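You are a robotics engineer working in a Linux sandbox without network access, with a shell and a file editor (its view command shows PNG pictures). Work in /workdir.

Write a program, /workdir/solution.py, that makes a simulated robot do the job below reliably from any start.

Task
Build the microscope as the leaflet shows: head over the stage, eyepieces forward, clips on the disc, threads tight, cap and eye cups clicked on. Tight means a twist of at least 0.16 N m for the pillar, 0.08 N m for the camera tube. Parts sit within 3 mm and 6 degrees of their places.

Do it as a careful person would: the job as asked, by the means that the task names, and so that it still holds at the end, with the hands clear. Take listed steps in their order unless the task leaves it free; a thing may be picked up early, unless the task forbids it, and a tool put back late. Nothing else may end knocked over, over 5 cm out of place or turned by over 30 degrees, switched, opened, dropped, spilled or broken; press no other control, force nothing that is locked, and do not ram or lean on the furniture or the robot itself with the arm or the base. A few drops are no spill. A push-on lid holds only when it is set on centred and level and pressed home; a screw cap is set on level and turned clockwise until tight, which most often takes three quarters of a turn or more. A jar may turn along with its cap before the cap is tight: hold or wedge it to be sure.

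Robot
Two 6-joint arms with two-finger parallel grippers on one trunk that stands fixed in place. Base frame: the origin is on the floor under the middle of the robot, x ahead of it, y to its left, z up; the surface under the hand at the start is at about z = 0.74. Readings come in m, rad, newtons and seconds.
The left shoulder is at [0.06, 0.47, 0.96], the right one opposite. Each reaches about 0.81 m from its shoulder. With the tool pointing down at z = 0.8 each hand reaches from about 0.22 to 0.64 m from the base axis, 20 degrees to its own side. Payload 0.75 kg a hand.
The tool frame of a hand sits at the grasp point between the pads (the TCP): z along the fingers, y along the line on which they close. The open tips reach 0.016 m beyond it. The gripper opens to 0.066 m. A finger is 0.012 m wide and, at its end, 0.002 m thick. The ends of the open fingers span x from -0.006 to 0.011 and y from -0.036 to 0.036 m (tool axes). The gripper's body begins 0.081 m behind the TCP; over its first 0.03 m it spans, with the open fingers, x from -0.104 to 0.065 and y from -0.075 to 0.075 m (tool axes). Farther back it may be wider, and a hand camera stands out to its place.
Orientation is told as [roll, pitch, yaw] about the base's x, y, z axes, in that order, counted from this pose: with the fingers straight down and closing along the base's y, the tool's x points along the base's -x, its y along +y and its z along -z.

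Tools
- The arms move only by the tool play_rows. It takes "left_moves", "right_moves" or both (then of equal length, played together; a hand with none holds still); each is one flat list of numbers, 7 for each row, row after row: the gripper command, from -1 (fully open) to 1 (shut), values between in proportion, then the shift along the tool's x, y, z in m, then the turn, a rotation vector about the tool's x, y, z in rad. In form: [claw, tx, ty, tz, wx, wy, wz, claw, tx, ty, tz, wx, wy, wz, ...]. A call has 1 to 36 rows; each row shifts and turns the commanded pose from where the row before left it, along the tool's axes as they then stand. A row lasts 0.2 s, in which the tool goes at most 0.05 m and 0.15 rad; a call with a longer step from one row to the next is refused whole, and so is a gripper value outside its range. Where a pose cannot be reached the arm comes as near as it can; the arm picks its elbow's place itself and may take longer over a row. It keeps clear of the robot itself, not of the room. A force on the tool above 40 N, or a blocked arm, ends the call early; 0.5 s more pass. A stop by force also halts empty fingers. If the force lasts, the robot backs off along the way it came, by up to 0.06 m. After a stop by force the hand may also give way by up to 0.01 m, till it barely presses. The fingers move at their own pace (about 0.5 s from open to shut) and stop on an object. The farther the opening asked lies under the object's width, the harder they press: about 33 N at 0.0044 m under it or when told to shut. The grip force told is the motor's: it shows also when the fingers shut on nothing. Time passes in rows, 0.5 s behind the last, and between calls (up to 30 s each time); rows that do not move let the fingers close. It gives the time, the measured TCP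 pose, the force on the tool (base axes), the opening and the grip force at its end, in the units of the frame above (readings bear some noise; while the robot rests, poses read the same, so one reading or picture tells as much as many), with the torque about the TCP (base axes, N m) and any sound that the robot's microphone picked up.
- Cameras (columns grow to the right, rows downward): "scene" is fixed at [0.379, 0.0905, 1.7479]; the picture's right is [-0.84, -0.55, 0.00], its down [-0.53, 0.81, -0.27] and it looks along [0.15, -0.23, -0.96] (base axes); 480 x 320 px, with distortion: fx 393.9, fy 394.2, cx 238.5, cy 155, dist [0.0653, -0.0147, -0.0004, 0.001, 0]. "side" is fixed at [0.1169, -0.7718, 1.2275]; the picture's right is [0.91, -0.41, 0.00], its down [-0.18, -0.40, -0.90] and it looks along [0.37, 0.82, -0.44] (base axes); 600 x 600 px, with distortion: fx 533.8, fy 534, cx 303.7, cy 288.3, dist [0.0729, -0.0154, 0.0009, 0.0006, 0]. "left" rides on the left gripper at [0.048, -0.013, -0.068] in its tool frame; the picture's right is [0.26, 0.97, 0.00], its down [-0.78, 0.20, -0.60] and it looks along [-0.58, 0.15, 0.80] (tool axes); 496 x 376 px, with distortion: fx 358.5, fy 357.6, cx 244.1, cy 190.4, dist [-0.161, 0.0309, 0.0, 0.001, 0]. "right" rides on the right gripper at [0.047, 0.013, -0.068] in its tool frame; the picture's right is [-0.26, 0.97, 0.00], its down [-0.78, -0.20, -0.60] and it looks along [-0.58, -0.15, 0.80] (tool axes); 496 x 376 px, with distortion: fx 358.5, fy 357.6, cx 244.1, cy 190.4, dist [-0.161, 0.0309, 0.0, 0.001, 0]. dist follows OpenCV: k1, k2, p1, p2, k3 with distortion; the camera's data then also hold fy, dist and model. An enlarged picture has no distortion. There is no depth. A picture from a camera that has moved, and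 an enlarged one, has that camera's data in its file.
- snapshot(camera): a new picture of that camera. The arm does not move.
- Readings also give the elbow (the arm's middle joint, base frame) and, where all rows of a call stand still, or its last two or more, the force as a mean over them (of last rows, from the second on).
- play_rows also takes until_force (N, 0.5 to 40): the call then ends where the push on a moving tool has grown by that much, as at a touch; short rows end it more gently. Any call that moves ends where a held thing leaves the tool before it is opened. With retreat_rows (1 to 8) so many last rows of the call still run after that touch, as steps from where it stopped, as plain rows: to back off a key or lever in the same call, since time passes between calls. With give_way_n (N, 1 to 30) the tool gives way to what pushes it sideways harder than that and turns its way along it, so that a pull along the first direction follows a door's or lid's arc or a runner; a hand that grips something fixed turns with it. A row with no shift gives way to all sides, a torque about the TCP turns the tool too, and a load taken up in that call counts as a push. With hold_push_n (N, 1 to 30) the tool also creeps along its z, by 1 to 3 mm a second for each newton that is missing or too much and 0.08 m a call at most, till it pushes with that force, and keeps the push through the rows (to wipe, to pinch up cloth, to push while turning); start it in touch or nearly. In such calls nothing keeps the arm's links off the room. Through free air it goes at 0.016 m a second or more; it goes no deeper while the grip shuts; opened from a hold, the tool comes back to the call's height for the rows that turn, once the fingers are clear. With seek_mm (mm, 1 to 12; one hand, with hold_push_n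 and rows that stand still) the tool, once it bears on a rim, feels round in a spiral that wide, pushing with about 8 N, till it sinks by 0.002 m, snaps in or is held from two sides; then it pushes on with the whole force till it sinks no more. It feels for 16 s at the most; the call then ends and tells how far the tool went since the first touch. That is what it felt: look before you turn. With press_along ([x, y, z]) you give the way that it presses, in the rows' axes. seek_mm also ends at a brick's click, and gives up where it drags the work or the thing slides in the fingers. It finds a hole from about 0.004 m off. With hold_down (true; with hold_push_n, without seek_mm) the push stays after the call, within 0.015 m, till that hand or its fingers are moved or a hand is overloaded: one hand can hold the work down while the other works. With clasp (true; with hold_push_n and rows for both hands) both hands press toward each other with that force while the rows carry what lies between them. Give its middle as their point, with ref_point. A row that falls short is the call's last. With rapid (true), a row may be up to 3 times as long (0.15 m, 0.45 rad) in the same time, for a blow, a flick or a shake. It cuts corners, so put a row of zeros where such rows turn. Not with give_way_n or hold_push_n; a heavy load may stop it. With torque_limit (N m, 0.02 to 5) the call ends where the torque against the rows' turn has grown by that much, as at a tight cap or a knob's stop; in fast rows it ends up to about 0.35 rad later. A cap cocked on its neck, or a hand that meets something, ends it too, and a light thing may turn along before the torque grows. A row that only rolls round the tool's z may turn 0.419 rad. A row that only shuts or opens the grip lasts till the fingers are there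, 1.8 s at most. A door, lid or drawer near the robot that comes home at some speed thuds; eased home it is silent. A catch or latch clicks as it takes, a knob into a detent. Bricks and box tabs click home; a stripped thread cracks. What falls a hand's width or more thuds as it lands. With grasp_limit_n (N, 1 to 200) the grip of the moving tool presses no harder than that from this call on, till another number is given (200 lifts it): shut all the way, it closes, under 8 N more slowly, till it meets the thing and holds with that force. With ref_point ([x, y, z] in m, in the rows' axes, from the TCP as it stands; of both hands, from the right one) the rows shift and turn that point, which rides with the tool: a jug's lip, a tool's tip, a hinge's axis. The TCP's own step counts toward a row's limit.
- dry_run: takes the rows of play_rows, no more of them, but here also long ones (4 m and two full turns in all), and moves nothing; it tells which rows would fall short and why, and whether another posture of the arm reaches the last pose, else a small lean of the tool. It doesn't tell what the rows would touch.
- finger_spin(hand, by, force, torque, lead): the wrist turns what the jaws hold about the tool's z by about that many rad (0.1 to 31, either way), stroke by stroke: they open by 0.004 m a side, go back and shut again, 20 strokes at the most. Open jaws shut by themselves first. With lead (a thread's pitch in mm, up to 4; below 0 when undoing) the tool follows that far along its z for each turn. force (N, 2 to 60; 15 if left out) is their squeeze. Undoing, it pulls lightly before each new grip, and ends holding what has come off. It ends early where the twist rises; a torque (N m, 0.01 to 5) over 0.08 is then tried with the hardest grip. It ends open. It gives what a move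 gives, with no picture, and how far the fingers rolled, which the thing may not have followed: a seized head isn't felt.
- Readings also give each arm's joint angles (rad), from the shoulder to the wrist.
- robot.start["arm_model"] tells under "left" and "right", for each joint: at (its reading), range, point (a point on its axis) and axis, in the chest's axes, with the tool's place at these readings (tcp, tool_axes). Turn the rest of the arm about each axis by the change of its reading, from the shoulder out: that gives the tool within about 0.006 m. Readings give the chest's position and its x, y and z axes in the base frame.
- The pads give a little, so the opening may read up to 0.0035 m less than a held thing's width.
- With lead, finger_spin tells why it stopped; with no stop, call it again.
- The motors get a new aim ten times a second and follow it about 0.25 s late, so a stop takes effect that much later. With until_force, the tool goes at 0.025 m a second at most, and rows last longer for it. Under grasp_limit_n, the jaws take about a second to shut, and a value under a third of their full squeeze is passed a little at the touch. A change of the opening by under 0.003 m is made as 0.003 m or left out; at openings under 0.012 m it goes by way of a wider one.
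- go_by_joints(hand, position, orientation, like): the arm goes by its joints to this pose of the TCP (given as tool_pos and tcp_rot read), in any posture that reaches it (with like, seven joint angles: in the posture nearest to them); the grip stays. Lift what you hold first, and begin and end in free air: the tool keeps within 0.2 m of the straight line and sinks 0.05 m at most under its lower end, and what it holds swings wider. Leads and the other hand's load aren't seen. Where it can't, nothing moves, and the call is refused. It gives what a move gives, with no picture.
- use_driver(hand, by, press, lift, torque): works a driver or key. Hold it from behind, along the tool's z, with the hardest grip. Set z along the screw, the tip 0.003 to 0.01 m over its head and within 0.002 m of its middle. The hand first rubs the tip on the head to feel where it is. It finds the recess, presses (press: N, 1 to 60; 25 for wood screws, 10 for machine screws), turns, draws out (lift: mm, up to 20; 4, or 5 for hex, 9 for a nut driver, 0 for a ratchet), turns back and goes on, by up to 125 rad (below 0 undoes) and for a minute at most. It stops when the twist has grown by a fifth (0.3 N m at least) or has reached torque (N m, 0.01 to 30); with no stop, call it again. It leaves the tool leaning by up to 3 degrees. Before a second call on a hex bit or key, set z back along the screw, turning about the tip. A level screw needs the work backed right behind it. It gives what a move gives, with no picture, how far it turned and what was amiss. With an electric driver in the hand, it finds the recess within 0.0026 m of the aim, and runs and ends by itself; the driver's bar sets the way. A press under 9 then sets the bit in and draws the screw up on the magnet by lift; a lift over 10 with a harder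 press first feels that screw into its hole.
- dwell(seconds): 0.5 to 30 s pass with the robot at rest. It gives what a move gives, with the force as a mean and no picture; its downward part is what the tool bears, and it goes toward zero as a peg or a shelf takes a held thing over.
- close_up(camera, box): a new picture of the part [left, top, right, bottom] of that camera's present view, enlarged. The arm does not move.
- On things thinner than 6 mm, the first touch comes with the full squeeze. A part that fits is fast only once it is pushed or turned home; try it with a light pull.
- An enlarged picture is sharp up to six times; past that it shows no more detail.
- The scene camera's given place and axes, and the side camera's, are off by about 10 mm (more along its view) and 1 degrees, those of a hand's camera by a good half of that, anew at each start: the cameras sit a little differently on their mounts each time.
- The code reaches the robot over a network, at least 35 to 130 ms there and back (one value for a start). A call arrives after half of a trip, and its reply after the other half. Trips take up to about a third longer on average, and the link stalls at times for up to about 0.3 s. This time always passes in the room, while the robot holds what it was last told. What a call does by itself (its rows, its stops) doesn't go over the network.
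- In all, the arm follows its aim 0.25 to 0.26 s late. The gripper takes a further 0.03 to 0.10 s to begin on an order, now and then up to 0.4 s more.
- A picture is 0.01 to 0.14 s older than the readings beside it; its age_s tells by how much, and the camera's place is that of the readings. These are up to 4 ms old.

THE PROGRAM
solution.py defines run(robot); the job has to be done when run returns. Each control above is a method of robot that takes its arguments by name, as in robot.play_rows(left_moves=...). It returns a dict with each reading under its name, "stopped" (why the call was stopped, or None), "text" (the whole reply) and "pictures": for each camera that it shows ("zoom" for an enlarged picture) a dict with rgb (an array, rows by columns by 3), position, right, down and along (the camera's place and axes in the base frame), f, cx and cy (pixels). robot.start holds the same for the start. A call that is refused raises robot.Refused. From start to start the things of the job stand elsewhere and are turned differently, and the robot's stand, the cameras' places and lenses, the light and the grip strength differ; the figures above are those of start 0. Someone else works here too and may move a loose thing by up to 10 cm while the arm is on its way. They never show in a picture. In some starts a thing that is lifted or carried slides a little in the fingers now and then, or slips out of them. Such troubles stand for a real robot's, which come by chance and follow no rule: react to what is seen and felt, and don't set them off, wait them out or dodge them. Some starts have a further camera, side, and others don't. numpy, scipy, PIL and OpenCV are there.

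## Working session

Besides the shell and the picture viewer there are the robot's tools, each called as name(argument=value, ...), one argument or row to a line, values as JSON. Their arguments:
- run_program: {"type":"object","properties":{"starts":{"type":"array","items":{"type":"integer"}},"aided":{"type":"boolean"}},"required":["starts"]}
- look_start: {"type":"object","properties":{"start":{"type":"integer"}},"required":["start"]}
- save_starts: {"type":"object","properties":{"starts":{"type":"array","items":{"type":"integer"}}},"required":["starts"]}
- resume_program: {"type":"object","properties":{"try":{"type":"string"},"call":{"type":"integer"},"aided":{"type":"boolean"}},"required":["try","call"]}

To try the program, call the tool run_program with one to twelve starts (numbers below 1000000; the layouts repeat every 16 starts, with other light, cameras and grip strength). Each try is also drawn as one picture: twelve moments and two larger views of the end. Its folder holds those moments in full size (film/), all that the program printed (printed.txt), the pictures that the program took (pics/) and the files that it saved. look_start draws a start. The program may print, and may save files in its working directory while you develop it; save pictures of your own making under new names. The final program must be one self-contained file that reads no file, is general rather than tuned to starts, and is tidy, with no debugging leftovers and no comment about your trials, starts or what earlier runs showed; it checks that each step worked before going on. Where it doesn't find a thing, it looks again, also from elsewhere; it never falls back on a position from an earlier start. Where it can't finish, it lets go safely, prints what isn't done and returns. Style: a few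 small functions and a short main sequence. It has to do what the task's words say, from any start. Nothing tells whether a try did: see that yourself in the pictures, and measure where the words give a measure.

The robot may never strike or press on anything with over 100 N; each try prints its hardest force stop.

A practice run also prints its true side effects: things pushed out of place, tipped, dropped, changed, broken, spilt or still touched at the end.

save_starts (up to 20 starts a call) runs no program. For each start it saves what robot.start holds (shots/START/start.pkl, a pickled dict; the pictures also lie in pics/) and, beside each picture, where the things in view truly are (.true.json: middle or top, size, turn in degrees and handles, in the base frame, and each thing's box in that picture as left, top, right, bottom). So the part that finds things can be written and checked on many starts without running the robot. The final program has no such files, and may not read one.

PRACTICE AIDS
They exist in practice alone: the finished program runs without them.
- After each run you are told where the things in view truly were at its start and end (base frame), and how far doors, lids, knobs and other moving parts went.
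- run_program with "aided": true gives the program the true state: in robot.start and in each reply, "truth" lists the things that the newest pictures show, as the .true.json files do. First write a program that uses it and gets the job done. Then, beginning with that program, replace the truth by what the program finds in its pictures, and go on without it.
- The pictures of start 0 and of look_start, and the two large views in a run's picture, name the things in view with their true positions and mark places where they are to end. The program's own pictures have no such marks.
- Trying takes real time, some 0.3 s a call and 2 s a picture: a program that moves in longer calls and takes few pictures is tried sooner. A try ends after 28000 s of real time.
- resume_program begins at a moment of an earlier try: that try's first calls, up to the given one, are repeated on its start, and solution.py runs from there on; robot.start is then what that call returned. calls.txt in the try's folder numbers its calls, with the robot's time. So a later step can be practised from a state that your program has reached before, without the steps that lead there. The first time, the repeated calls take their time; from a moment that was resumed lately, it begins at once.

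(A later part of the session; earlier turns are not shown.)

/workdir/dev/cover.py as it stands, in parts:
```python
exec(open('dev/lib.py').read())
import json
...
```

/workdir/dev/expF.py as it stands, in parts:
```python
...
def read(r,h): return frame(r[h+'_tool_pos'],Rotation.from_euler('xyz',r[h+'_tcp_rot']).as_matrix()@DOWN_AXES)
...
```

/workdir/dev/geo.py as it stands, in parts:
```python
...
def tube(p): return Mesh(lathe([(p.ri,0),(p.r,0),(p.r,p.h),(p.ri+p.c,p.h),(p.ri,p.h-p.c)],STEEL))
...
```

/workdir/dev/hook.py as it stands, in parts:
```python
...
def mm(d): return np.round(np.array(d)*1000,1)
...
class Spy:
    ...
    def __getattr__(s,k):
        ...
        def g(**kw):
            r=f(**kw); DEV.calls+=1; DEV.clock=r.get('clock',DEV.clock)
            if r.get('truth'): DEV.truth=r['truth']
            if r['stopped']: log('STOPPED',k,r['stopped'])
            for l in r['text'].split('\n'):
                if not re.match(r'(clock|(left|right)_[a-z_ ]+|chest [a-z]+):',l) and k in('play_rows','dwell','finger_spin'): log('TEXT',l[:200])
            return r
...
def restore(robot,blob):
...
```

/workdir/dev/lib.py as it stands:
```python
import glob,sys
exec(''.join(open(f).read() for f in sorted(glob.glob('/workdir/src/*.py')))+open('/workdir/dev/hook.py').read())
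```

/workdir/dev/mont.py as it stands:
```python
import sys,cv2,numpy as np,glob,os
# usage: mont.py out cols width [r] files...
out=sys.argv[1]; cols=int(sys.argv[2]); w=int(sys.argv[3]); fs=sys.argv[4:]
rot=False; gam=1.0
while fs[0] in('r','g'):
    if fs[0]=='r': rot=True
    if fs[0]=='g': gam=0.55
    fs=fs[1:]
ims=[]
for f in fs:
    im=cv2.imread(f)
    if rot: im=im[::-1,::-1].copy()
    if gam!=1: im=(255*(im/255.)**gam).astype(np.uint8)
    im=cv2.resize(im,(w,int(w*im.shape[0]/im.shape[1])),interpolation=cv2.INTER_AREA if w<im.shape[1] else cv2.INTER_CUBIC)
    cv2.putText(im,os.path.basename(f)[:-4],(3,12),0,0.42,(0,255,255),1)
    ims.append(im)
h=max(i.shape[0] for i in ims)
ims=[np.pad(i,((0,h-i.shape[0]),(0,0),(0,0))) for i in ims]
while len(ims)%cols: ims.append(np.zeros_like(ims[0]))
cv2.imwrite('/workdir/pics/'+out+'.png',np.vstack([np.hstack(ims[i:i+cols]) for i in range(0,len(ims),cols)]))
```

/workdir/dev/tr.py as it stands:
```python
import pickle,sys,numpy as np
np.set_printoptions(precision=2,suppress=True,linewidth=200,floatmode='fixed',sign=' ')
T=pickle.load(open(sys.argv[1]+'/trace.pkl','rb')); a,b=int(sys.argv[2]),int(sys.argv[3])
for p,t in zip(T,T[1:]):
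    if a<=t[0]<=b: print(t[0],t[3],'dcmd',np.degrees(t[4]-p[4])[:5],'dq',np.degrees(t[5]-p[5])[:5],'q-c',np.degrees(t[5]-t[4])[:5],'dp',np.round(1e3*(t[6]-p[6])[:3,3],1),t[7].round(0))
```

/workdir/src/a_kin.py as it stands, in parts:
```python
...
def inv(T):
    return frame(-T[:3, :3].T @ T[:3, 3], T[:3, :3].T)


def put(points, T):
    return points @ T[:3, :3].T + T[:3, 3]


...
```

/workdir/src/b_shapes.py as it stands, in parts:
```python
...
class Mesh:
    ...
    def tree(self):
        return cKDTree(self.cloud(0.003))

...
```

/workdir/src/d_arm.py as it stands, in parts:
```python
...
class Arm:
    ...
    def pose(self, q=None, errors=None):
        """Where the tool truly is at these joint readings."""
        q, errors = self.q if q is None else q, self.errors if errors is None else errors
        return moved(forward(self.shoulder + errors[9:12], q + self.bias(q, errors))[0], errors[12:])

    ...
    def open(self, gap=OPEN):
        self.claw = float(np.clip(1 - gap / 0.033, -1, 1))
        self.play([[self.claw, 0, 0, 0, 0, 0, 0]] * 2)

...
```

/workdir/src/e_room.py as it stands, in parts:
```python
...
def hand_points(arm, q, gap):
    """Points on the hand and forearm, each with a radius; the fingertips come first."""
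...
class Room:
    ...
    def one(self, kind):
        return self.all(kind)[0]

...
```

```bash
cd /workdir; cat runs/029_start4/log.txt
```

```text
[268 0s] plan arm direct R55^ h0 [  36   53   92 -139   21  -28] [ 52  54  59 -66  40 -92] cost 1.2 cpu 0.9
[269 391s] TEXT right joints allow a turn about the tool's z of: [5.76, -0.349]
[270 398s] TEXT right joints allow a turn about the tool's z of: [3.491, -2.618]
[271 398s]  locate arm v0 q0.75 [ 1.4 -0.3 -0.3 -0.  -0.   0.5] at [ 587.4 -194.9  739.7]
[272 400s] TEXT right joints allow a turn about the tool's z of: [3.491, -2.618]
[272 400s]  run_up off [ 0.3  0.6 -2.4] F [-2.6 -2.7  2.4]
[273 400s]  locate arm v1 q0.75 [ 0.  -0.1  0.1 -0.1 -0.   0.1] at [ 587.4 -194.9  739.8]
[274 401s] TEXT right joints allow a turn about the tool's z of: [3.491, -2.618]
[275 402s] TEXT right joints allow a turn about the tool's z of: [3.491, -2.618]
[276 403s] TEXT right joints allow a turn about the tool's z of: [3.491, -2.618]
[277 403s] TEXT right joints allow a turn about the tool's z of: [3.491, -2.618]
[278 404s] TEXT right joints allow a turn about the tool's z of: [3.491, -2.618]
[279 405s] TEXT right joints allow a turn about the tool's z of: [3.491, -2.618]
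[280 406s] TEXT right joints allow a turn about the tool's z of: [3.491, -2.618]
[281 407s] TEXT right joints allow a turn about the tool's z of: [3.491, -2.618]
[282 407s] TEXT right joints allow a turn about the tool's z of: [3.491, -2.618]
[282 407s]  feed 8 miss [-0.1  0.1  0.1] [-0.1  0.1  0.3] F [-3.3 -2.1  1.8]
[283 409s] TEXT right joints allow a turn about the tool's z of: [3.491, -2.618]
[284 412s] TEXT right joints allow a turn about the tool's z of: [3.665, -2.443]
[285 412s]  hold arm v2 q0.78 [-0.3 -0.3  0.9 -0.1 -0.1  0.1] gap 39.8
[285 412s] lifted F [ 2.9  2.1 -6.9] [-0.02 -0.11  0.02] lag [-0.01  0.07  0.02  0.   -0.11  0.    0.02  0.14  0.28  0.    0.01  0.  ]
[286 417s] TEXT right joints allow a turn about the tool's z of: [4.712, -1.222]
[287 417s]  hold arm v3 q0.76 [ 0. -0. -0. -0. -0.  0.] gap 39.8
[287 417s]  locate pillar v3 q0.74 [ 0.4  0.   0.2  0.   0.  -0. ] at [580.5 -56.8 767.1]
[288 418s] TEXT right joints allow a turn about the tool's z of: [4.887, -1.047]
[289 420s] TEXT right joints allow a turn about the tool's z of: [4.887, -1.047]
[289 420s]  run_up off [ 0.6 -1.1  1.2] F [ 4.1  5.8 -3.1]
[290 421s] TEXT right joints allow a turn about the tool's z of: [4.887, -1.222]
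[291 422s] TEXT right joints allow a turn about the tool's z of: [4.887, -1.222]
[291 422s]  feed 2 miss [-4.   0.6 -7. ] [-0.4  0.1  0.7] F [ 5.5  6.9 -3.4]
[292 422s]  hold arm v4 q0.76 [ 0. -0.  0. -0. -0. -0.] gap 39.8
[292 422s]  locate pillar v4 q0.00 [0. 0. 0. 0. 0. 0.] at [580.5 -56.8 767.1]
[293 423s] TEXT right joints allow a turn about the tool's z of: [4.887, -1.222]
[294 424s] TEXT right joints allow a turn about the tool's z of: [4.887, -1.222]
[295 424s] TEXT right joints allow a turn about the tool's z of: [4.887, -1.222]
[296 425s] TEXT right joints allow a turn about the tool's z of: [4.887, -1.222]
[297 426s] TEXT right joints allow a turn about the tool's z of: [4.887, -1.222]
[298 427s] TEXT right joints allow a turn about the tool's z of: [4.887, -1.222]
[299 428s] TEXT right joints allow a turn about the tool's z of: [4.887, -1.222]
[300 428s] TEXT right joints allow a turn about the tool's z of: [4.712, -1.222]
[301 429s] TEXT right joints allow a turn about the tool's z of: [4.712, -1.222]
[302 430s] TEXT right joints allow a turn about the tool's z of: [4.712, -1.222]
[303 431s] TEXT right joints allow a turn about the tool's z of: [4.712, -1.222]
[304 431s] TEXT right joints allow a turn about the tool's z of: [4.712, -1.222]
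[305 432s] TEXT right joints allow a turn about the tool's z of: [4.712, -1.222]
[306 433s] TEXT right joints allow a turn about the tool's z of: [4.712, -1.222]
[307 434s] TEXT right joints allow a turn about the tool's z of: [4.712, -1.222]
[307 434s]  feed 15 miss [0.  0.3 0. ] [-0.8  0.9  1. ] F [ 4.1  4.6 -3.8]
[309 434s]   TRUE arm [579.9 -59.1 935. ] yaw 3.0 tilt 1 z [0.935, 0.991]
[309 434s]   TRUE pillar [580. -57. 767.] yaw 63.0 tilt 0 z [0.767, 0.945]
[309 434s] CHECKPOINT mouth_arm call 309
[310 435s] TEXT right joints allow a turn about the tool's z of: [4.712, -1.222]
[311 436s] TEXT right joints allow a turn about the tool's z of: [4.712, -1.222]
[312 436s] TEXT right joints allow a turn about the tool's z of: [4.712, -1.222]
[313 437s] TEXT right joints allow a turn about the tool's z of: [4.712, -1.222]
[314 438s] TEXT right joints allow a turn about the tool's z of: [4.712, -1.222]
[315 439s] TEXT right joints allow a turn about the tool's z of: [4.712, -1.222]
[316 439s] TEXT right joints allow a turn about the tool's z of: [4.712, -1.222]
[317 440s] TEXT right joints allow a turn about the tool's z of: [4.712, -1.222]
[318 441s] TEXT right joints allow a turn about the tool's z of: [4.712, -1.222]
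[319 442s] TEXT right joints allow a turn about the tool's z of: [4.712, -1.396]
[320 442s] TEXT right joints allow a turn about the tool's z of: [4.712, -1.396]
[321 443s] TEXT right joints allow a turn about the tool's z of: [4.712, -1.396]
[322 444s] TEXT right joints allow a turn about the tool's z of: [4.538, -1.396]
[323 445s] TEXT right joints allow a turn about the tool's z of: [4.538, -1.396]
[324 446s] TEXT right joints allow a turn about the tool's z of: [4.538, -1.396]
[325 446s] TEXT right joints allow a turn about the tool's z of: [4.538, -1.396]
[326 447s] TEXT right joints allow a turn about the tool's z of: [4.538, -1.396]
[327 448s] TEXT right joints allow a turn about the tool's z of: [4.538, -1.396]
[328 449s] TEXT right joints allow a turn about the tool's z of: [4.538, -1.396]
[329 450s] TEXT right joints allow a turn about the tool's z of: [4.538, -1.396]
[330 450s] TEXT right joints allow a turn about the tool's z of: [4.538, -1.396]
[331 451s] TEXT right joints allow a turn about the tool's z of: [4.538, -1.396]
[331 451s]  drive 22 of 76.3 10 N got 73.1 [  0.9   2.6 -72.8  -1.    0.1   0.9] F [-8.4 -7.   6.1] 
[331 451s] lowered [ 0.2  1.8  0.5 -0.2 -0.7 -0.1]
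[333 451s]   TRUE base [508. -52. 740.] yaw -4.0 tilt 0 z [0.74, 0.779]
[333 451s]   TRUE arm [579.9 -57.1 866. ] yaw 3.0 tilt 0 z [0.866, 0.918]
[333 451s] swing -7.912775698370273
[334 454s] TEXT right joints allow a turn about the tool's z of: [4.538, -1.396]
[336 454s]   TRUE base [508. -52. 740.] yaw -4.0 tilt 0 z [0.74, 0.779]
[336 454s]   TRUE arm [579.8 -56.9 866. ] yaw -5.0 tilt 0 z [0.866, 0.918]
[336 454s]   TRUE pillar [580. -57. 767.] yaw 63.0 tilt 0 z [0.767, 0.945]
[336 454s] [-8.9 -8.9  0.1] [-0.11 -0.13  0.02]
[337 455s] TEXT right joints allow a turn about the tool's z of: [4.538, -1.396]
[338 457s] TEXT right joints allow a turn about the tool's z of: [4.538, -1.571]
[339 457s]  locate arm v5 q0.25 [0. 0. 0. 0. 0. 0.] at [580.1 -58.9 866.7]
[339 457s] SEAT [0. 0. 0. 0. 0. 0.]
[341 457s]   TRUE arm [579.8 -56.9 864. ] yaw -5.0 tilt 1 z [0.864, 0.918]
[341 457s]   TRUE pillar [580. -57. 767.] yaw 63.0 tilt 0 z [0.767, 0.945]
[342 457s] CHECKPOINT arm call 342
[342 457s] plan cap direct R40^ h0 [34 63 66 20 81 33] [  44   49   52  -21   39 -152] cost 1.3 cpu 0.7
[343 459s] TEXT right joints allow a turn about the tool's z of: [4.538, -1.571]
[344 467s] TEXT right joints allow a turn about the tool's z of: [2.443, -3.665]
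[345 467s]  locate cap v6 q0.83 [-0.3 -3.2 -0.8 -0.   0.  -0. ] at [ 358.7 -187.2  739.2]
[346 469s] TEXT right joints allow a turn about the tool's z of: [2.443, -3.491]
[346 469s]  run_up off [ 3.9  1.  -1. ] F [ 5.8  3.2 -1.4]
[347 469s]  locate cap v7 q0.82 [-0.1  0.5  0.2 -0.   0.   0. ] at [ 358.6 -186.7  739.5]
[348 471s] TEXT right joints allow a turn about the tool's z of: [2.443, -3.491]
[349 471s] TEXT right joints allow a turn about the tool's z of: [2.443, -3.491]
[350 472s] TEXT right joints allow a turn about the tool's z of: [2.443, -3.491]
[351 473s] TEXT right joints allow a turn about the tool's z of: [2.443, -3.491]
[352 474s] TEXT right joints allow a turn about the tool's z of: [2.443, -3.491]
[353 474s] TEXT right joints allow a turn about the tool's z of: [2.443, -3.491]
[354 475s] TEXT right joints allow a turn about the tool's z of: [2.443, -3.491]
[355 476s] TEXT right joints allow a turn about the tool's z of: [2.443, -3.491]
[356 477s] TEXT right joints allow a turn about the tool's z of: [2.443, -3.491]
[356 477s]  feed 8 miss [-0.9 -0.1 -0.4] [0.1 0.7 0.5] F [ 4.8  3.  -1.8]
[357 479s] TEXT right joints allow a turn about the tool's z of: [2.443, -3.491]
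[358 481s] TEXT right joints allow a turn about the tool's z of: [2.443, -3.665]
[359 481s]  hold cap v8 q0.85 [ 0.8 -0.  -0.7 -0.1 -0.  -0. ] gap 24.8
[359 481s] lifted F [ 4.4  3.4 -3.1] [ 0.01 -0.04  0.04] lag [-0.06  0.1   0.09  0.   -0.11  0.    0.01  0.16  0.2   0.   -0.02  0.  ]
[360 490s] TEXT right joints allow a turn about the tool's z of: [5.061, -0.873]
[361 493s] TEXT right joints allow a turn about the tool's z of: [5.585, -0.349]
[362 493s]  hold cap v9 q0.46 [ 0.3 -0.3 -0.3  0.   0.   0. ] gap 24.8
[362 493s]  locate pillar v9 q0.80 [-0.8 -0.2  0.4  0.  -0.  -0. ] at [579.7 -56.9 767.5]
[363 494s] TEXT right joints allow a turn about the tool's z of: [5.585, -0.349]
[364 496s] TEXT right joints allow a turn about the tool's z of: [5.76, -0.349]
[364 496s]  run_up off [ 0.9 -0.9 -0.8] F [6.  4.6 0. ]
[365 497s] TEXT right joints allow a turn about the tool's z of: [5.585, -0.349]
[366 498s] TEXT right joints allow a turn about the tool's z of: [5.585, -0.349]
[367 498s] TEXT right joints allow a turn about the tool's z of: [5.585, -0.349]
[367 498s]  feed 3 miss [-2.8  0.5 -8.1] [-0.   0.   0.6] F [4.4 5.1 0.6]
[368 498s]  hold cap v10 q0.48 [ 0.  -0.  -0.2 -0.  -0.  -0. ] gap 24.8
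[368 498s]  locate pillar v10 q0.71 [ 0.2  0.4  0.  -0.   0.   0. ] at [580.  -56.5 767.5]
[369 499s] TEXT right joints allow a turn about the tool's z of: [5.585, -0.349]
[370 500s] TEXT right joints allow a turn about the tool's z of: [5.585, -0.349]
[371 501s] TEXT right joints allow a turn about the tool's z of: [5.585, -0.349]
[372 502s] TEXT right joints allow a turn about the tool's z of: [5.585, -0.349]
[373 502s] TEXT right joints allow a turn about the tool's z of: [5.585, -0.349]
[374 503s] TEXT right joints allow a turn about the tool's z of: [5.585, -0.349]
[375 504s] TEXT right joints allow a turn about the tool's z of: [5.585, -0.349]
[376 505s] TEXT right joints allow a turn about the tool's z of: [5.585, -0.349]
[377 506s] TEXT right joints allow a turn about the tool's z of: [5.585, -0.349]
[377 506s]  feed 9 miss [-0.3  0.4  0.2] [-0.1  0.5  0.8] F [5.8 4.8 1.3]
[379 506s]   TRUE pillar [580. -57. 767.] yaw 63.0 tilt 0 z [0.767, 0.945]
[379 506s]   TRUE cap [580. -56. 943.] yaw 218.0 tilt 3 z [0.943, 0.96]
[379 506s] CHECKPOINT mouth_cap call 379
[380 506s] TEXT right joints allow a turn about the tool's z of: [5.585, -0.349]
[381 507s] TEXT right joints allow a turn about the tool's z of: [5.585, -0.349]
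[382 508s] TEXT right joints allow a turn about the tool's z of: [5.585, -0.349]
[383 509s] TEXT right joints allow a turn about the tool's z of: [5.585, -0.349]
[384 510s] TEXT right joints allow a turn about the tool's z of: [5.585, -0.349]
[385 510s] TEXT right joints allow a turn about the tool's z of: [5.585, -0.349]
[386 511s] TEXT right joints allow a turn about the tool's z of: [5.585, -0.349]
[387 512s] TEXT right joints allow a turn about the tool's z of: [5.585, -0.349]
[388 513s] TEXT right joints allow a turn about the tool's z of: [5.585, -0.349]
[389 514s] TEXT right joints allow a turn about the tool's z of: [5.585, -0.349]
[390 514s] TEXT right joints allow a turn about the tool's z of: [5.585, -0.349]
[391 515s] TEXT right joints allow a turn about the tool's z of: [5.585, -0.349]
[392 516s] TEXT right joints allow a turn about the tool's z of: [5.585, -0.349]
[392 516s] TEXT heard: snap
[393 517s] TEXT right joints allow a turn about the tool's z of: [5.585, -0.349]
[394 517s] TEXT right joints allow a turn about the tool's z of: [5.585, -0.349]
[395 518s] TEXT right joints allow a turn about the tool's z of: [5.585, -0.349]
[396 519s] TEXT right joints allow a turn about the tool's z of: [5.585, -0.349]
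[397 520s] TEXT right joints allow a turn about the tool's z of: [5.585, -0.349]
[398 521s] TEXT right joints allow a turn about the tool's z of: [5.585, -0.349]
[398 521s]  drive 19 of 11.3 28 N got 18.0 [  0.4  -1.1 -31.2  -1.2   2.1   0.3] F [-5.7 -4.   2.7] 
[398 521s] lowered [  0.5  -1.4 -23.   -1.1   1.5  -0.5]
[400 521s]   TRUE cap [580. -57. 938.] yaw 218.0 tilt 0 z [0.938, 0.954]
[401 522s] TEXT right joints allow a turn about the tool's z of: [5.585, -0.349]
[402 524s] TEXT right joints allow a turn about the tool's z of: [5.585, -0.349]
[403 524s]  locate cap v11 q0.85 [-0.5 -0.5  0.5  0.6 -0.6  0. ] at [579.5 -57.1 939. ]
[403 524s] SEAT [-0.5 -0.6  0.5 -0.3  1.  29.5]
[405 524s]   TRUE pillar [580. -57. 767.] yaw 63.0 tilt 0 z [0.767, 0.945]
[405 524s]   TRUE cap [580. -57. 938.] yaw 218.0 tilt 0 z [0.938, 0.954]
[406 524s] CHECKPOINT cap call 406
[406 524s] plan head SPOT L20^ h-45 [ -35   55   55   -4   50 -166] [-71  46  71  18  47 130] cost 0.7 cpu 5.5
[407 538s] TEXT right joints allow a turn about the tool's z of: [4.014, -1.92]
[408 543s] TEXT right joints allow a turn about the tool's z of: [3.142, -2.793]
[409 545s] TEXT left joints allow a turn about the tool's z of: [2.793, -3.142]
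[410 552s] TEXT left joints allow a turn about the tool's z of: [5.934, -0.175]
[411 552s]  locate head v12 q0.72 [-1.5 -0.8  0.6 -0.  -0.   0.6] at [534.5 110.5 740.6]
[412 554s] TEXT left joints allow a turn about the tool's z of: [5.934, -0.175]
[412 554s]  run_up off [-1.6  0.7 -1.4] F [-3.4  3.   0.2]
[413 554s]  locate head v13 q0.70 [-0.2  0.1  0.5 -0.  -0.   0. ] at [534.3 110.6 741.1]
[414 556s] TEXT left joints allow a turn about the tool's z of: [5.934, -0.175]
[415 556s] TEXT left joints allow a turn about the tool's z of: [5.934, -0.175]
[416 557s] TEXT left joints allow a turn about the tool's z of: [5.934, -0.175]
[417 558s] TEXT left joints allow a turn about the tool's z of: [5.934, 0.0]
[418 559s] TEXT left joints allow a turn about the tool's z of: [5.934, 0.0]
[419 560s] TEXT left joints allow a turn about the tool's z of: [5.934, 0.0]
[420 560s] TEXT left joints allow a turn about the tool's z of: [5.934, 0.0]
[421 561s] TEXT left joints allow a turn about the tool's z of: [5.934, 0.0]
[422 562s] TEXT left joints allow a turn about the tool's z of: [5.934, 0.0]
[422 562s]  feed 8 miss [-0.1 -0.1 -0.4] [-0.1 -0.4  0.1] F [-4.4  3.5  0.7]
[423 564s] TEXT left joints allow a turn about the tool's z of: [5.934, 0.0]
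[424 566s] TEXT left joints allow a turn about the tool's z of: [5.934, 0.0]
[425 566s]  hold head v14 q0.25 [0. 0. 0. 0. 0. 0.] gap 20.7
[425 566s] lifted F [-0.7  0.1 -8.8] [ 0.02 -0.1  -0.02] lag [ 0.   -0.08  0.    0.    0.    0.    0.02  0.    0.16  0.    0.06  0.  ]
[426 569s] STOPPED play_rows stopped in row 4 (left hand): the arm was blocked; the commanded pose is now the measured one
[426 569s] TEXT left joints allow a turn about the tool's z of: [5.934, 0.0]
[426 569s] TEXT stops so far: 1
[426 569s] TEXT stopped in row 4 (left hand): the arm was blocked; the commanded pose is now the measured one
```

```bash
cd /workdir; sed -i "s/|chest \[a-z\]+):',l)/|chest [a-z]+):|.*joints allow|stops so far|stopped in',l)/" dev/hook.py; grep -n "re.match" dev/hook.py; python dev/tr.py runs/029_start4 380 398 | cut -c1-150;  python dev/tr.py runs/029_start4 421 427; python dev/mont.py a 3 496 runs/029_start4/v008.jpg runs/029_start4/v009.jpg runs/029_start4/v010.jpg runs/029_start4/v012.jpg runs/029_start4/v013.jpg runs/029_start4/v014.jpg
```

```text
33:                if not re.match(r'(clock|(left|right)_[a-z_ ]+|chest [a-z]+):|.*joints allow|stops so far|stopped in',l) and k in('play_rows','dwell','finger_spin'): log('TEXT',l[:200])
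380 1 dcmd [ 0.00  2.58 -0.24 -0.24 -0.06] dq [ 0.08  0.00  0.22 -0.62 -0.30] q-c [-0.17  0.24  0.24 -0.50 -0.03] dp [ 0.30 -0.10 -0.60] [-2.00 -1.00 
381 1 dcmd [ 0.00  0.02  0.08 -0.03 -0.10] dq [-0.01  0.02 -0.02 -0.05  0.00] q-c [-0.18  0.24  0.14 -0.52  0.07] dp [ 0.20 -0.10 -0.00] [-1.00 -2.00 
382 1 dcmd [ 0.00  0.19  0.05  0.03  0.05] dq [-0.01  0.02  0.01 -0.16 -0.20] q-c [-0.19  0.07  0.10 -0.71 -0.18] dp [ 0.60  0.10  0.20] [-2.00 -2.00 
383 1 dcmd [ 0.00  0.22  0.03  0.05  0.09] dq [-0.06  0.02  0.13  0.17 -0.34] q-c [-0.25 -0.12  0.20 -0.59 -0.60] dp [ 0.40  0.30 -0.60] [-1.00 -1.00 
384 1 dcmd [ 0.00 -0.02  0.06 -0.04 -0.11] dq [ 0.00  0.00  0.04 -0.04  0.00] q-c [-0.25 -0.10  0.17 -0.59 -0.50] dp [-0.10 -0.10 -0.30] [-1.00 -1.00 
385 1 dcmd [ 0.00  0.27  0.11  0.03  0.02] dq [ 0.00  0.15  0.15 -0.04  0.01] q-c [-0.25 -0.22  0.21 -0.66 -0.50] dp [-0.30 -0.40 -2.80] [-3.00 -3.00 
386 1 dcmd [ 0.00 -0.09  0.30 -0.18 -0.49] dq [ 0.07  0.03 -0.04 -0.35  0.05] q-c [-0.18 -0.11 -0.13 -0.83  0.03] dp [ 0.10 -0.00  0.20] [-1.00 -2.00 
387 1 dcmd [ 0.00  0.27  0.05  0.06  0.10] dq [-0.08 -0.02  0.26  0.16 -0.57] q-c [-0.26 -0.39  0.08 -0.73 -0.63] dp [ 0.40  0.40 -0.70] [-4.00 -4.00 
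388 1 dcmd [ 0.00 -0.02  0.07 -0.04 -0.11] dq [ 0.00  0.00  0.07 -0.03 -0.13] q-c [-0.25 -0.37  0.09 -0.71 -0.64] dp [ 0.00  0.10 -0.30] [-4.00 -3.00 
389 1 dcmd [ 0.00  0.33  0.12  0.04  0.04] dq [-0.02 -0.02  0.12  0.08 -0.17] q-c [-0.27 -0.73  0.09 -0.67 -0.85] dp [-0.10  0.10 -0.30] [-4.00 -4.00 
390 1 dcmd [ 0.00  0.40  0.14  0.05  0.04] dq [ 0.00  0.01 -0.01  0.05  0.04] q-c [-0.27 -1.12 -0.05 -0.66 -0.86] dp [-0.20  0.00 -0.10] [-5.00 -5.00 
391 1 dcmd [ 0.00  0.47  0.14  0.07  0.09] dq [ 0.00  0.00  0.01 -0.01 -0.07] q-c [-0.27 -1.58 -0.18 -0.74 -1.02] dp [ 0.10  0.10  0.00] [-2.00 -4.00 
392 1 dcmd [ 0.00  0.55  0.14  0.09  0.14] dq [ 0.03  0.18  0.02 -0.12  0.37] q-c [-0.24 -1.96 -0.30 -0.95 -0.80] dp [-0.60 -0.90 -2.80] [-4.00 -5.00 
393 1 dcmd [-0.23  0.07 -0.23  1.21  0.03] dq [-0.19  0.02 -0.07  0.79  0.04] q-c [-0.20 -2.00 -0.15 -1.37 -0.79] dp [ 0.20 -0.30 -0.40] [-5.00 -6.00 
394 1 dcmd [ 0.00  0.64  0.21  0.08  0.10] dq [-0.02 -0.01 -0.02  0.14 -0.09] q-c [-0.22 -2.65 -0.37 -1.31 -0.98] dp [ 0.10  0.30  0.30] [-4.00 -6.00 
395 1 dcmd [ 0.00  0.73  0.15  0.13  0.24] dq [-0.00  0.10 -0.10  0.12  0.10] q-c [-0.23 -3.29 -0.62 -1.33 -1.13] dp [-0.10  0.10 -0.70] [-4.00 -5.00 
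396 1 dcmd [ 0.00 -0.02  0.07 -0.04 -0.12] dq [ 0.00  0.00  0.01 -0.00 -0.01] q-c [-0.23 -3.26 -0.69 -1.29 -1.01] dp [ 0.00 -0.00 -0.00] [-4.00 -6.00 
397 1 dcmd [ 0.00  0.89  0.24  0.14  0.22] dq [-0.12  0.78 -0.00  0.49 -0.05] q-c [-0.35 -3.38 -0.93 -0.93 -1.28] dp [ 0.00 -0.20 -9.10] [-3.00 -4.00 
398 2 dcmd [-0.10 -3.67 -1.14 -0.97 -1.31] dq [-0.01  1.17 -0.15  0.26  0.43] q-c [-0.26  1.47  0.06  0.30  0.46] dp [ -0.90  -0.60 -13.20] [-6.00 -4.
421 1 dcmd [-0.01  0.27 -0.12 -0.00 -0.15] dq [ 0.01  0.27 -0.12 -0.12  0.01] q-c [ 0.04  0.32  0.87 -0.19  0.21] dp [-0.10 -0.20 -2.00] [-4.00  3.00  0.00]
422 1 dcmd [-0.03  0.39 -0.40  0.02  0.01] dq [ 0.00  0.33 -0.37 -0.00 -0.02] q-c [ 0.08  0.26  0.90 -0.21  0.19] dp [ 1.10 -0.70 -1.20] [-4.00  4.00  1.00]
423 6 dcmd [ 0.00  0.00  0.00  0.00  0.00] dq [-0.11  0.10 -0.15  0.27 -0.09] q-c [-0.04  0.36  0.75  0.06  0.10] dp [ 0.40 -0.80 -0.10] [-2.00  2.00  1.00]
424 8 dcmd [-0.12 -5.19 -2.19  0.28  4.29] dq [-0.03 -1.51 -1.70  0.20  4.18] q-c [ 0.06  4.03  1.24 -0.02 -0.00] dp [-2.70  1.20 21.50] [-1.00  0.00 -9.00]
426 68 dcmd [ 0.28  0.98  9.03 -0.42 -3.16] dq [ 0.20 -3.04  7.76 -0.38 -3.21] q-c [-0.02  0.02 -0.03  0.02 -0.06] dp [-17.80  14.30 -12.30] [-4.00  3.00 -3.00]
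```

View /workdir/pics/a.png

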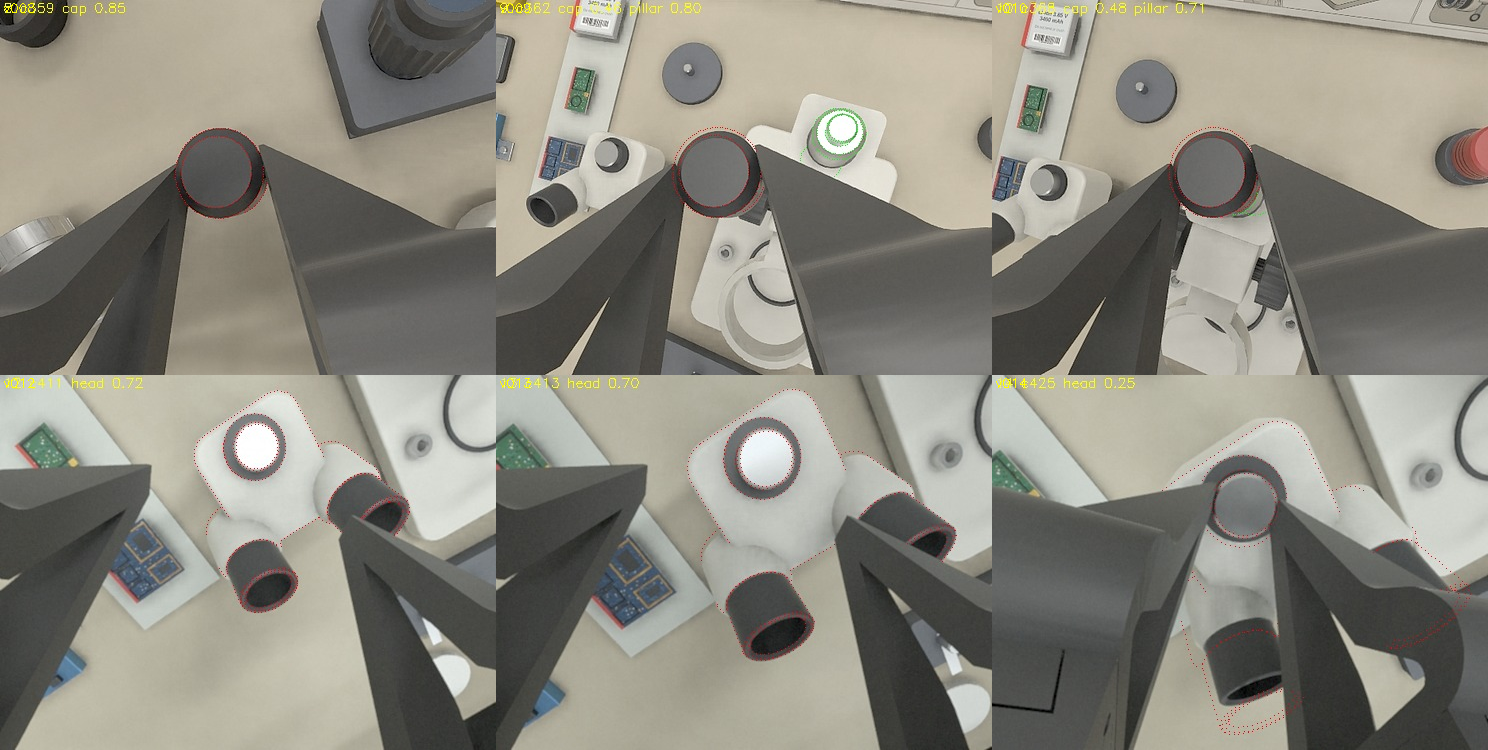

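```bash
cd /workdir; cat > /tmp/x.py <<'E'
exec(open('dev/lib.py').read())
class R: start={}
blob=base64.b64encode(zlib.compress(open('runs/024_start4/cp_collar.pkl','rb').read()))
room=restore(R,blob); arm=room.arms[0]; tube=room.one('tube'); print(mm(tube.T[:3,3]))
T=pickle.load(open('runs/029_start4/trace.pkl','rb'))
for a,b in zip(T[:3],T[1:4]):
  for s in np.linspace(0,1,7)[1:]:
    q=a[5]+(b[5]-a[5])*s
    P,r=hand_points(arm,q,.066); d,k=tube.mesh.tree.query(put(P,inv(tube.T))); i=np.argmin(d-r)
    print(b[0],np.degrees(q).round(),mm((d-r)[i]),mm(put(P[i],inv(arm.pose(q)))),r[i],mm(P[i]))
E
python /tmp/x.py; ls runs/029_start4/film;  python dev/mont.py a 3 496 runs/029_start4/film/0[0-5]*
```

```text
[ 367. -259.  740.]
270 [  43.   51.   60.  -35.   43. -134.] 158.6 [-104.5   26.  -102.8] 0.004 [ 438.5 -180.5  918.3]
270 [  42.   49.   69.  -56.   39. -112.] 128.0 [-108.    26.  -111.5] 0.004 [ 434.7 -204.   894.1]
270 [ 42.  48.  77. -76.  36. -91.] 96.6 [-115.   26. -129.] 0.004 [ 419.6 -223.8  872.1]
270 [ 41.  46.  86. -96.  32. -70.] 67.4 [-115.   26. -129.] 0.004 [ 415.2 -241.9  845.3]
270 [  40.   45.   95. -117.   28.  -48.] 37.4 [-115.   26. -129.] 0.004 [ 399.1 -257.8  821.5]
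270 [  39.   43.  104. -137.   24.  -27.] 10.7 [-110.3    0.  -117.3] 0.004 [ 373.6 -246.3  798.6]
272 [  39.   44.  103. -138.   24.  -27.] 6.3 [-110.3   13.  -117.3] 0.004 [ 380.3 -257.7  794.2]
272 [  39.   45.  102. -138.   24.  -26.] 2.5 [-110.3   13.  -117.3] 0.004 [ 383.9 -256.4  789.7]
272 [  39.   46.  101. -139.   24.  -26.] 0.5 [-115.   26. -129.] 0.004 [ 378.6 -270.8  788. ]
272 [  38.   47.  100. -139.   24.  -26.] -0.1 [-115.   26. -129.] 0.004 [ 382.1 -269.7  783.4]
272 [  38.   49.   99. -140.   24.  -25.] -0.2 [-108.5   17.3 -131.7] 0.004 [ 384.9 -259.9  785.6]
272 [  38.   50.   98. -140.   24.  -25.] 2.2 [-108.5   17.3 -131.7] 0.004 [ 388.2 -258.9  780.8]
274 [  38.   50.   98. -141.   24.  -25.] 2.5 [-108.5   17.3 -131.7] 0.004 [ 388.5 -259.2  780.7]
274 [  38.   50.   98. -141.   24.  -25.] 2.7 [-108.5   17.3 -131.7] 0.004 [ 388.7 -259.5  780.6]
274 [  38.   50.   98. -141.   24.  -25.] 3.0 [-108.5   17.3 -131.7] 0.004 [ 388.9 -259.8  780.6]
274 [  38.   50.   98. -141.   24.  -25.] 3.2 [-108.5   17.3 -131.7] 0.004 [ 389.2 -260.1  780.5]
274 [  38.   50.   98. -141.   24.  -25.] 3.5 [-108.5   17.3 -131.7] 0.004 [ 389.4 -260.3  780.4]
274 [  38.   50.   98. -141.   24.  -25.] 3.7 [-108.5   17.3 -131.7] 0.004 [ 389.7 -260.6  780.3]
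00_388s.png
01_409s.png
02_431s.png
03_434s.png
04_451s.png
05_454s.png
06_490s.png
07_506s.png
08_521s.png
09_524s.png
10_552s.png
11_569s.png
```

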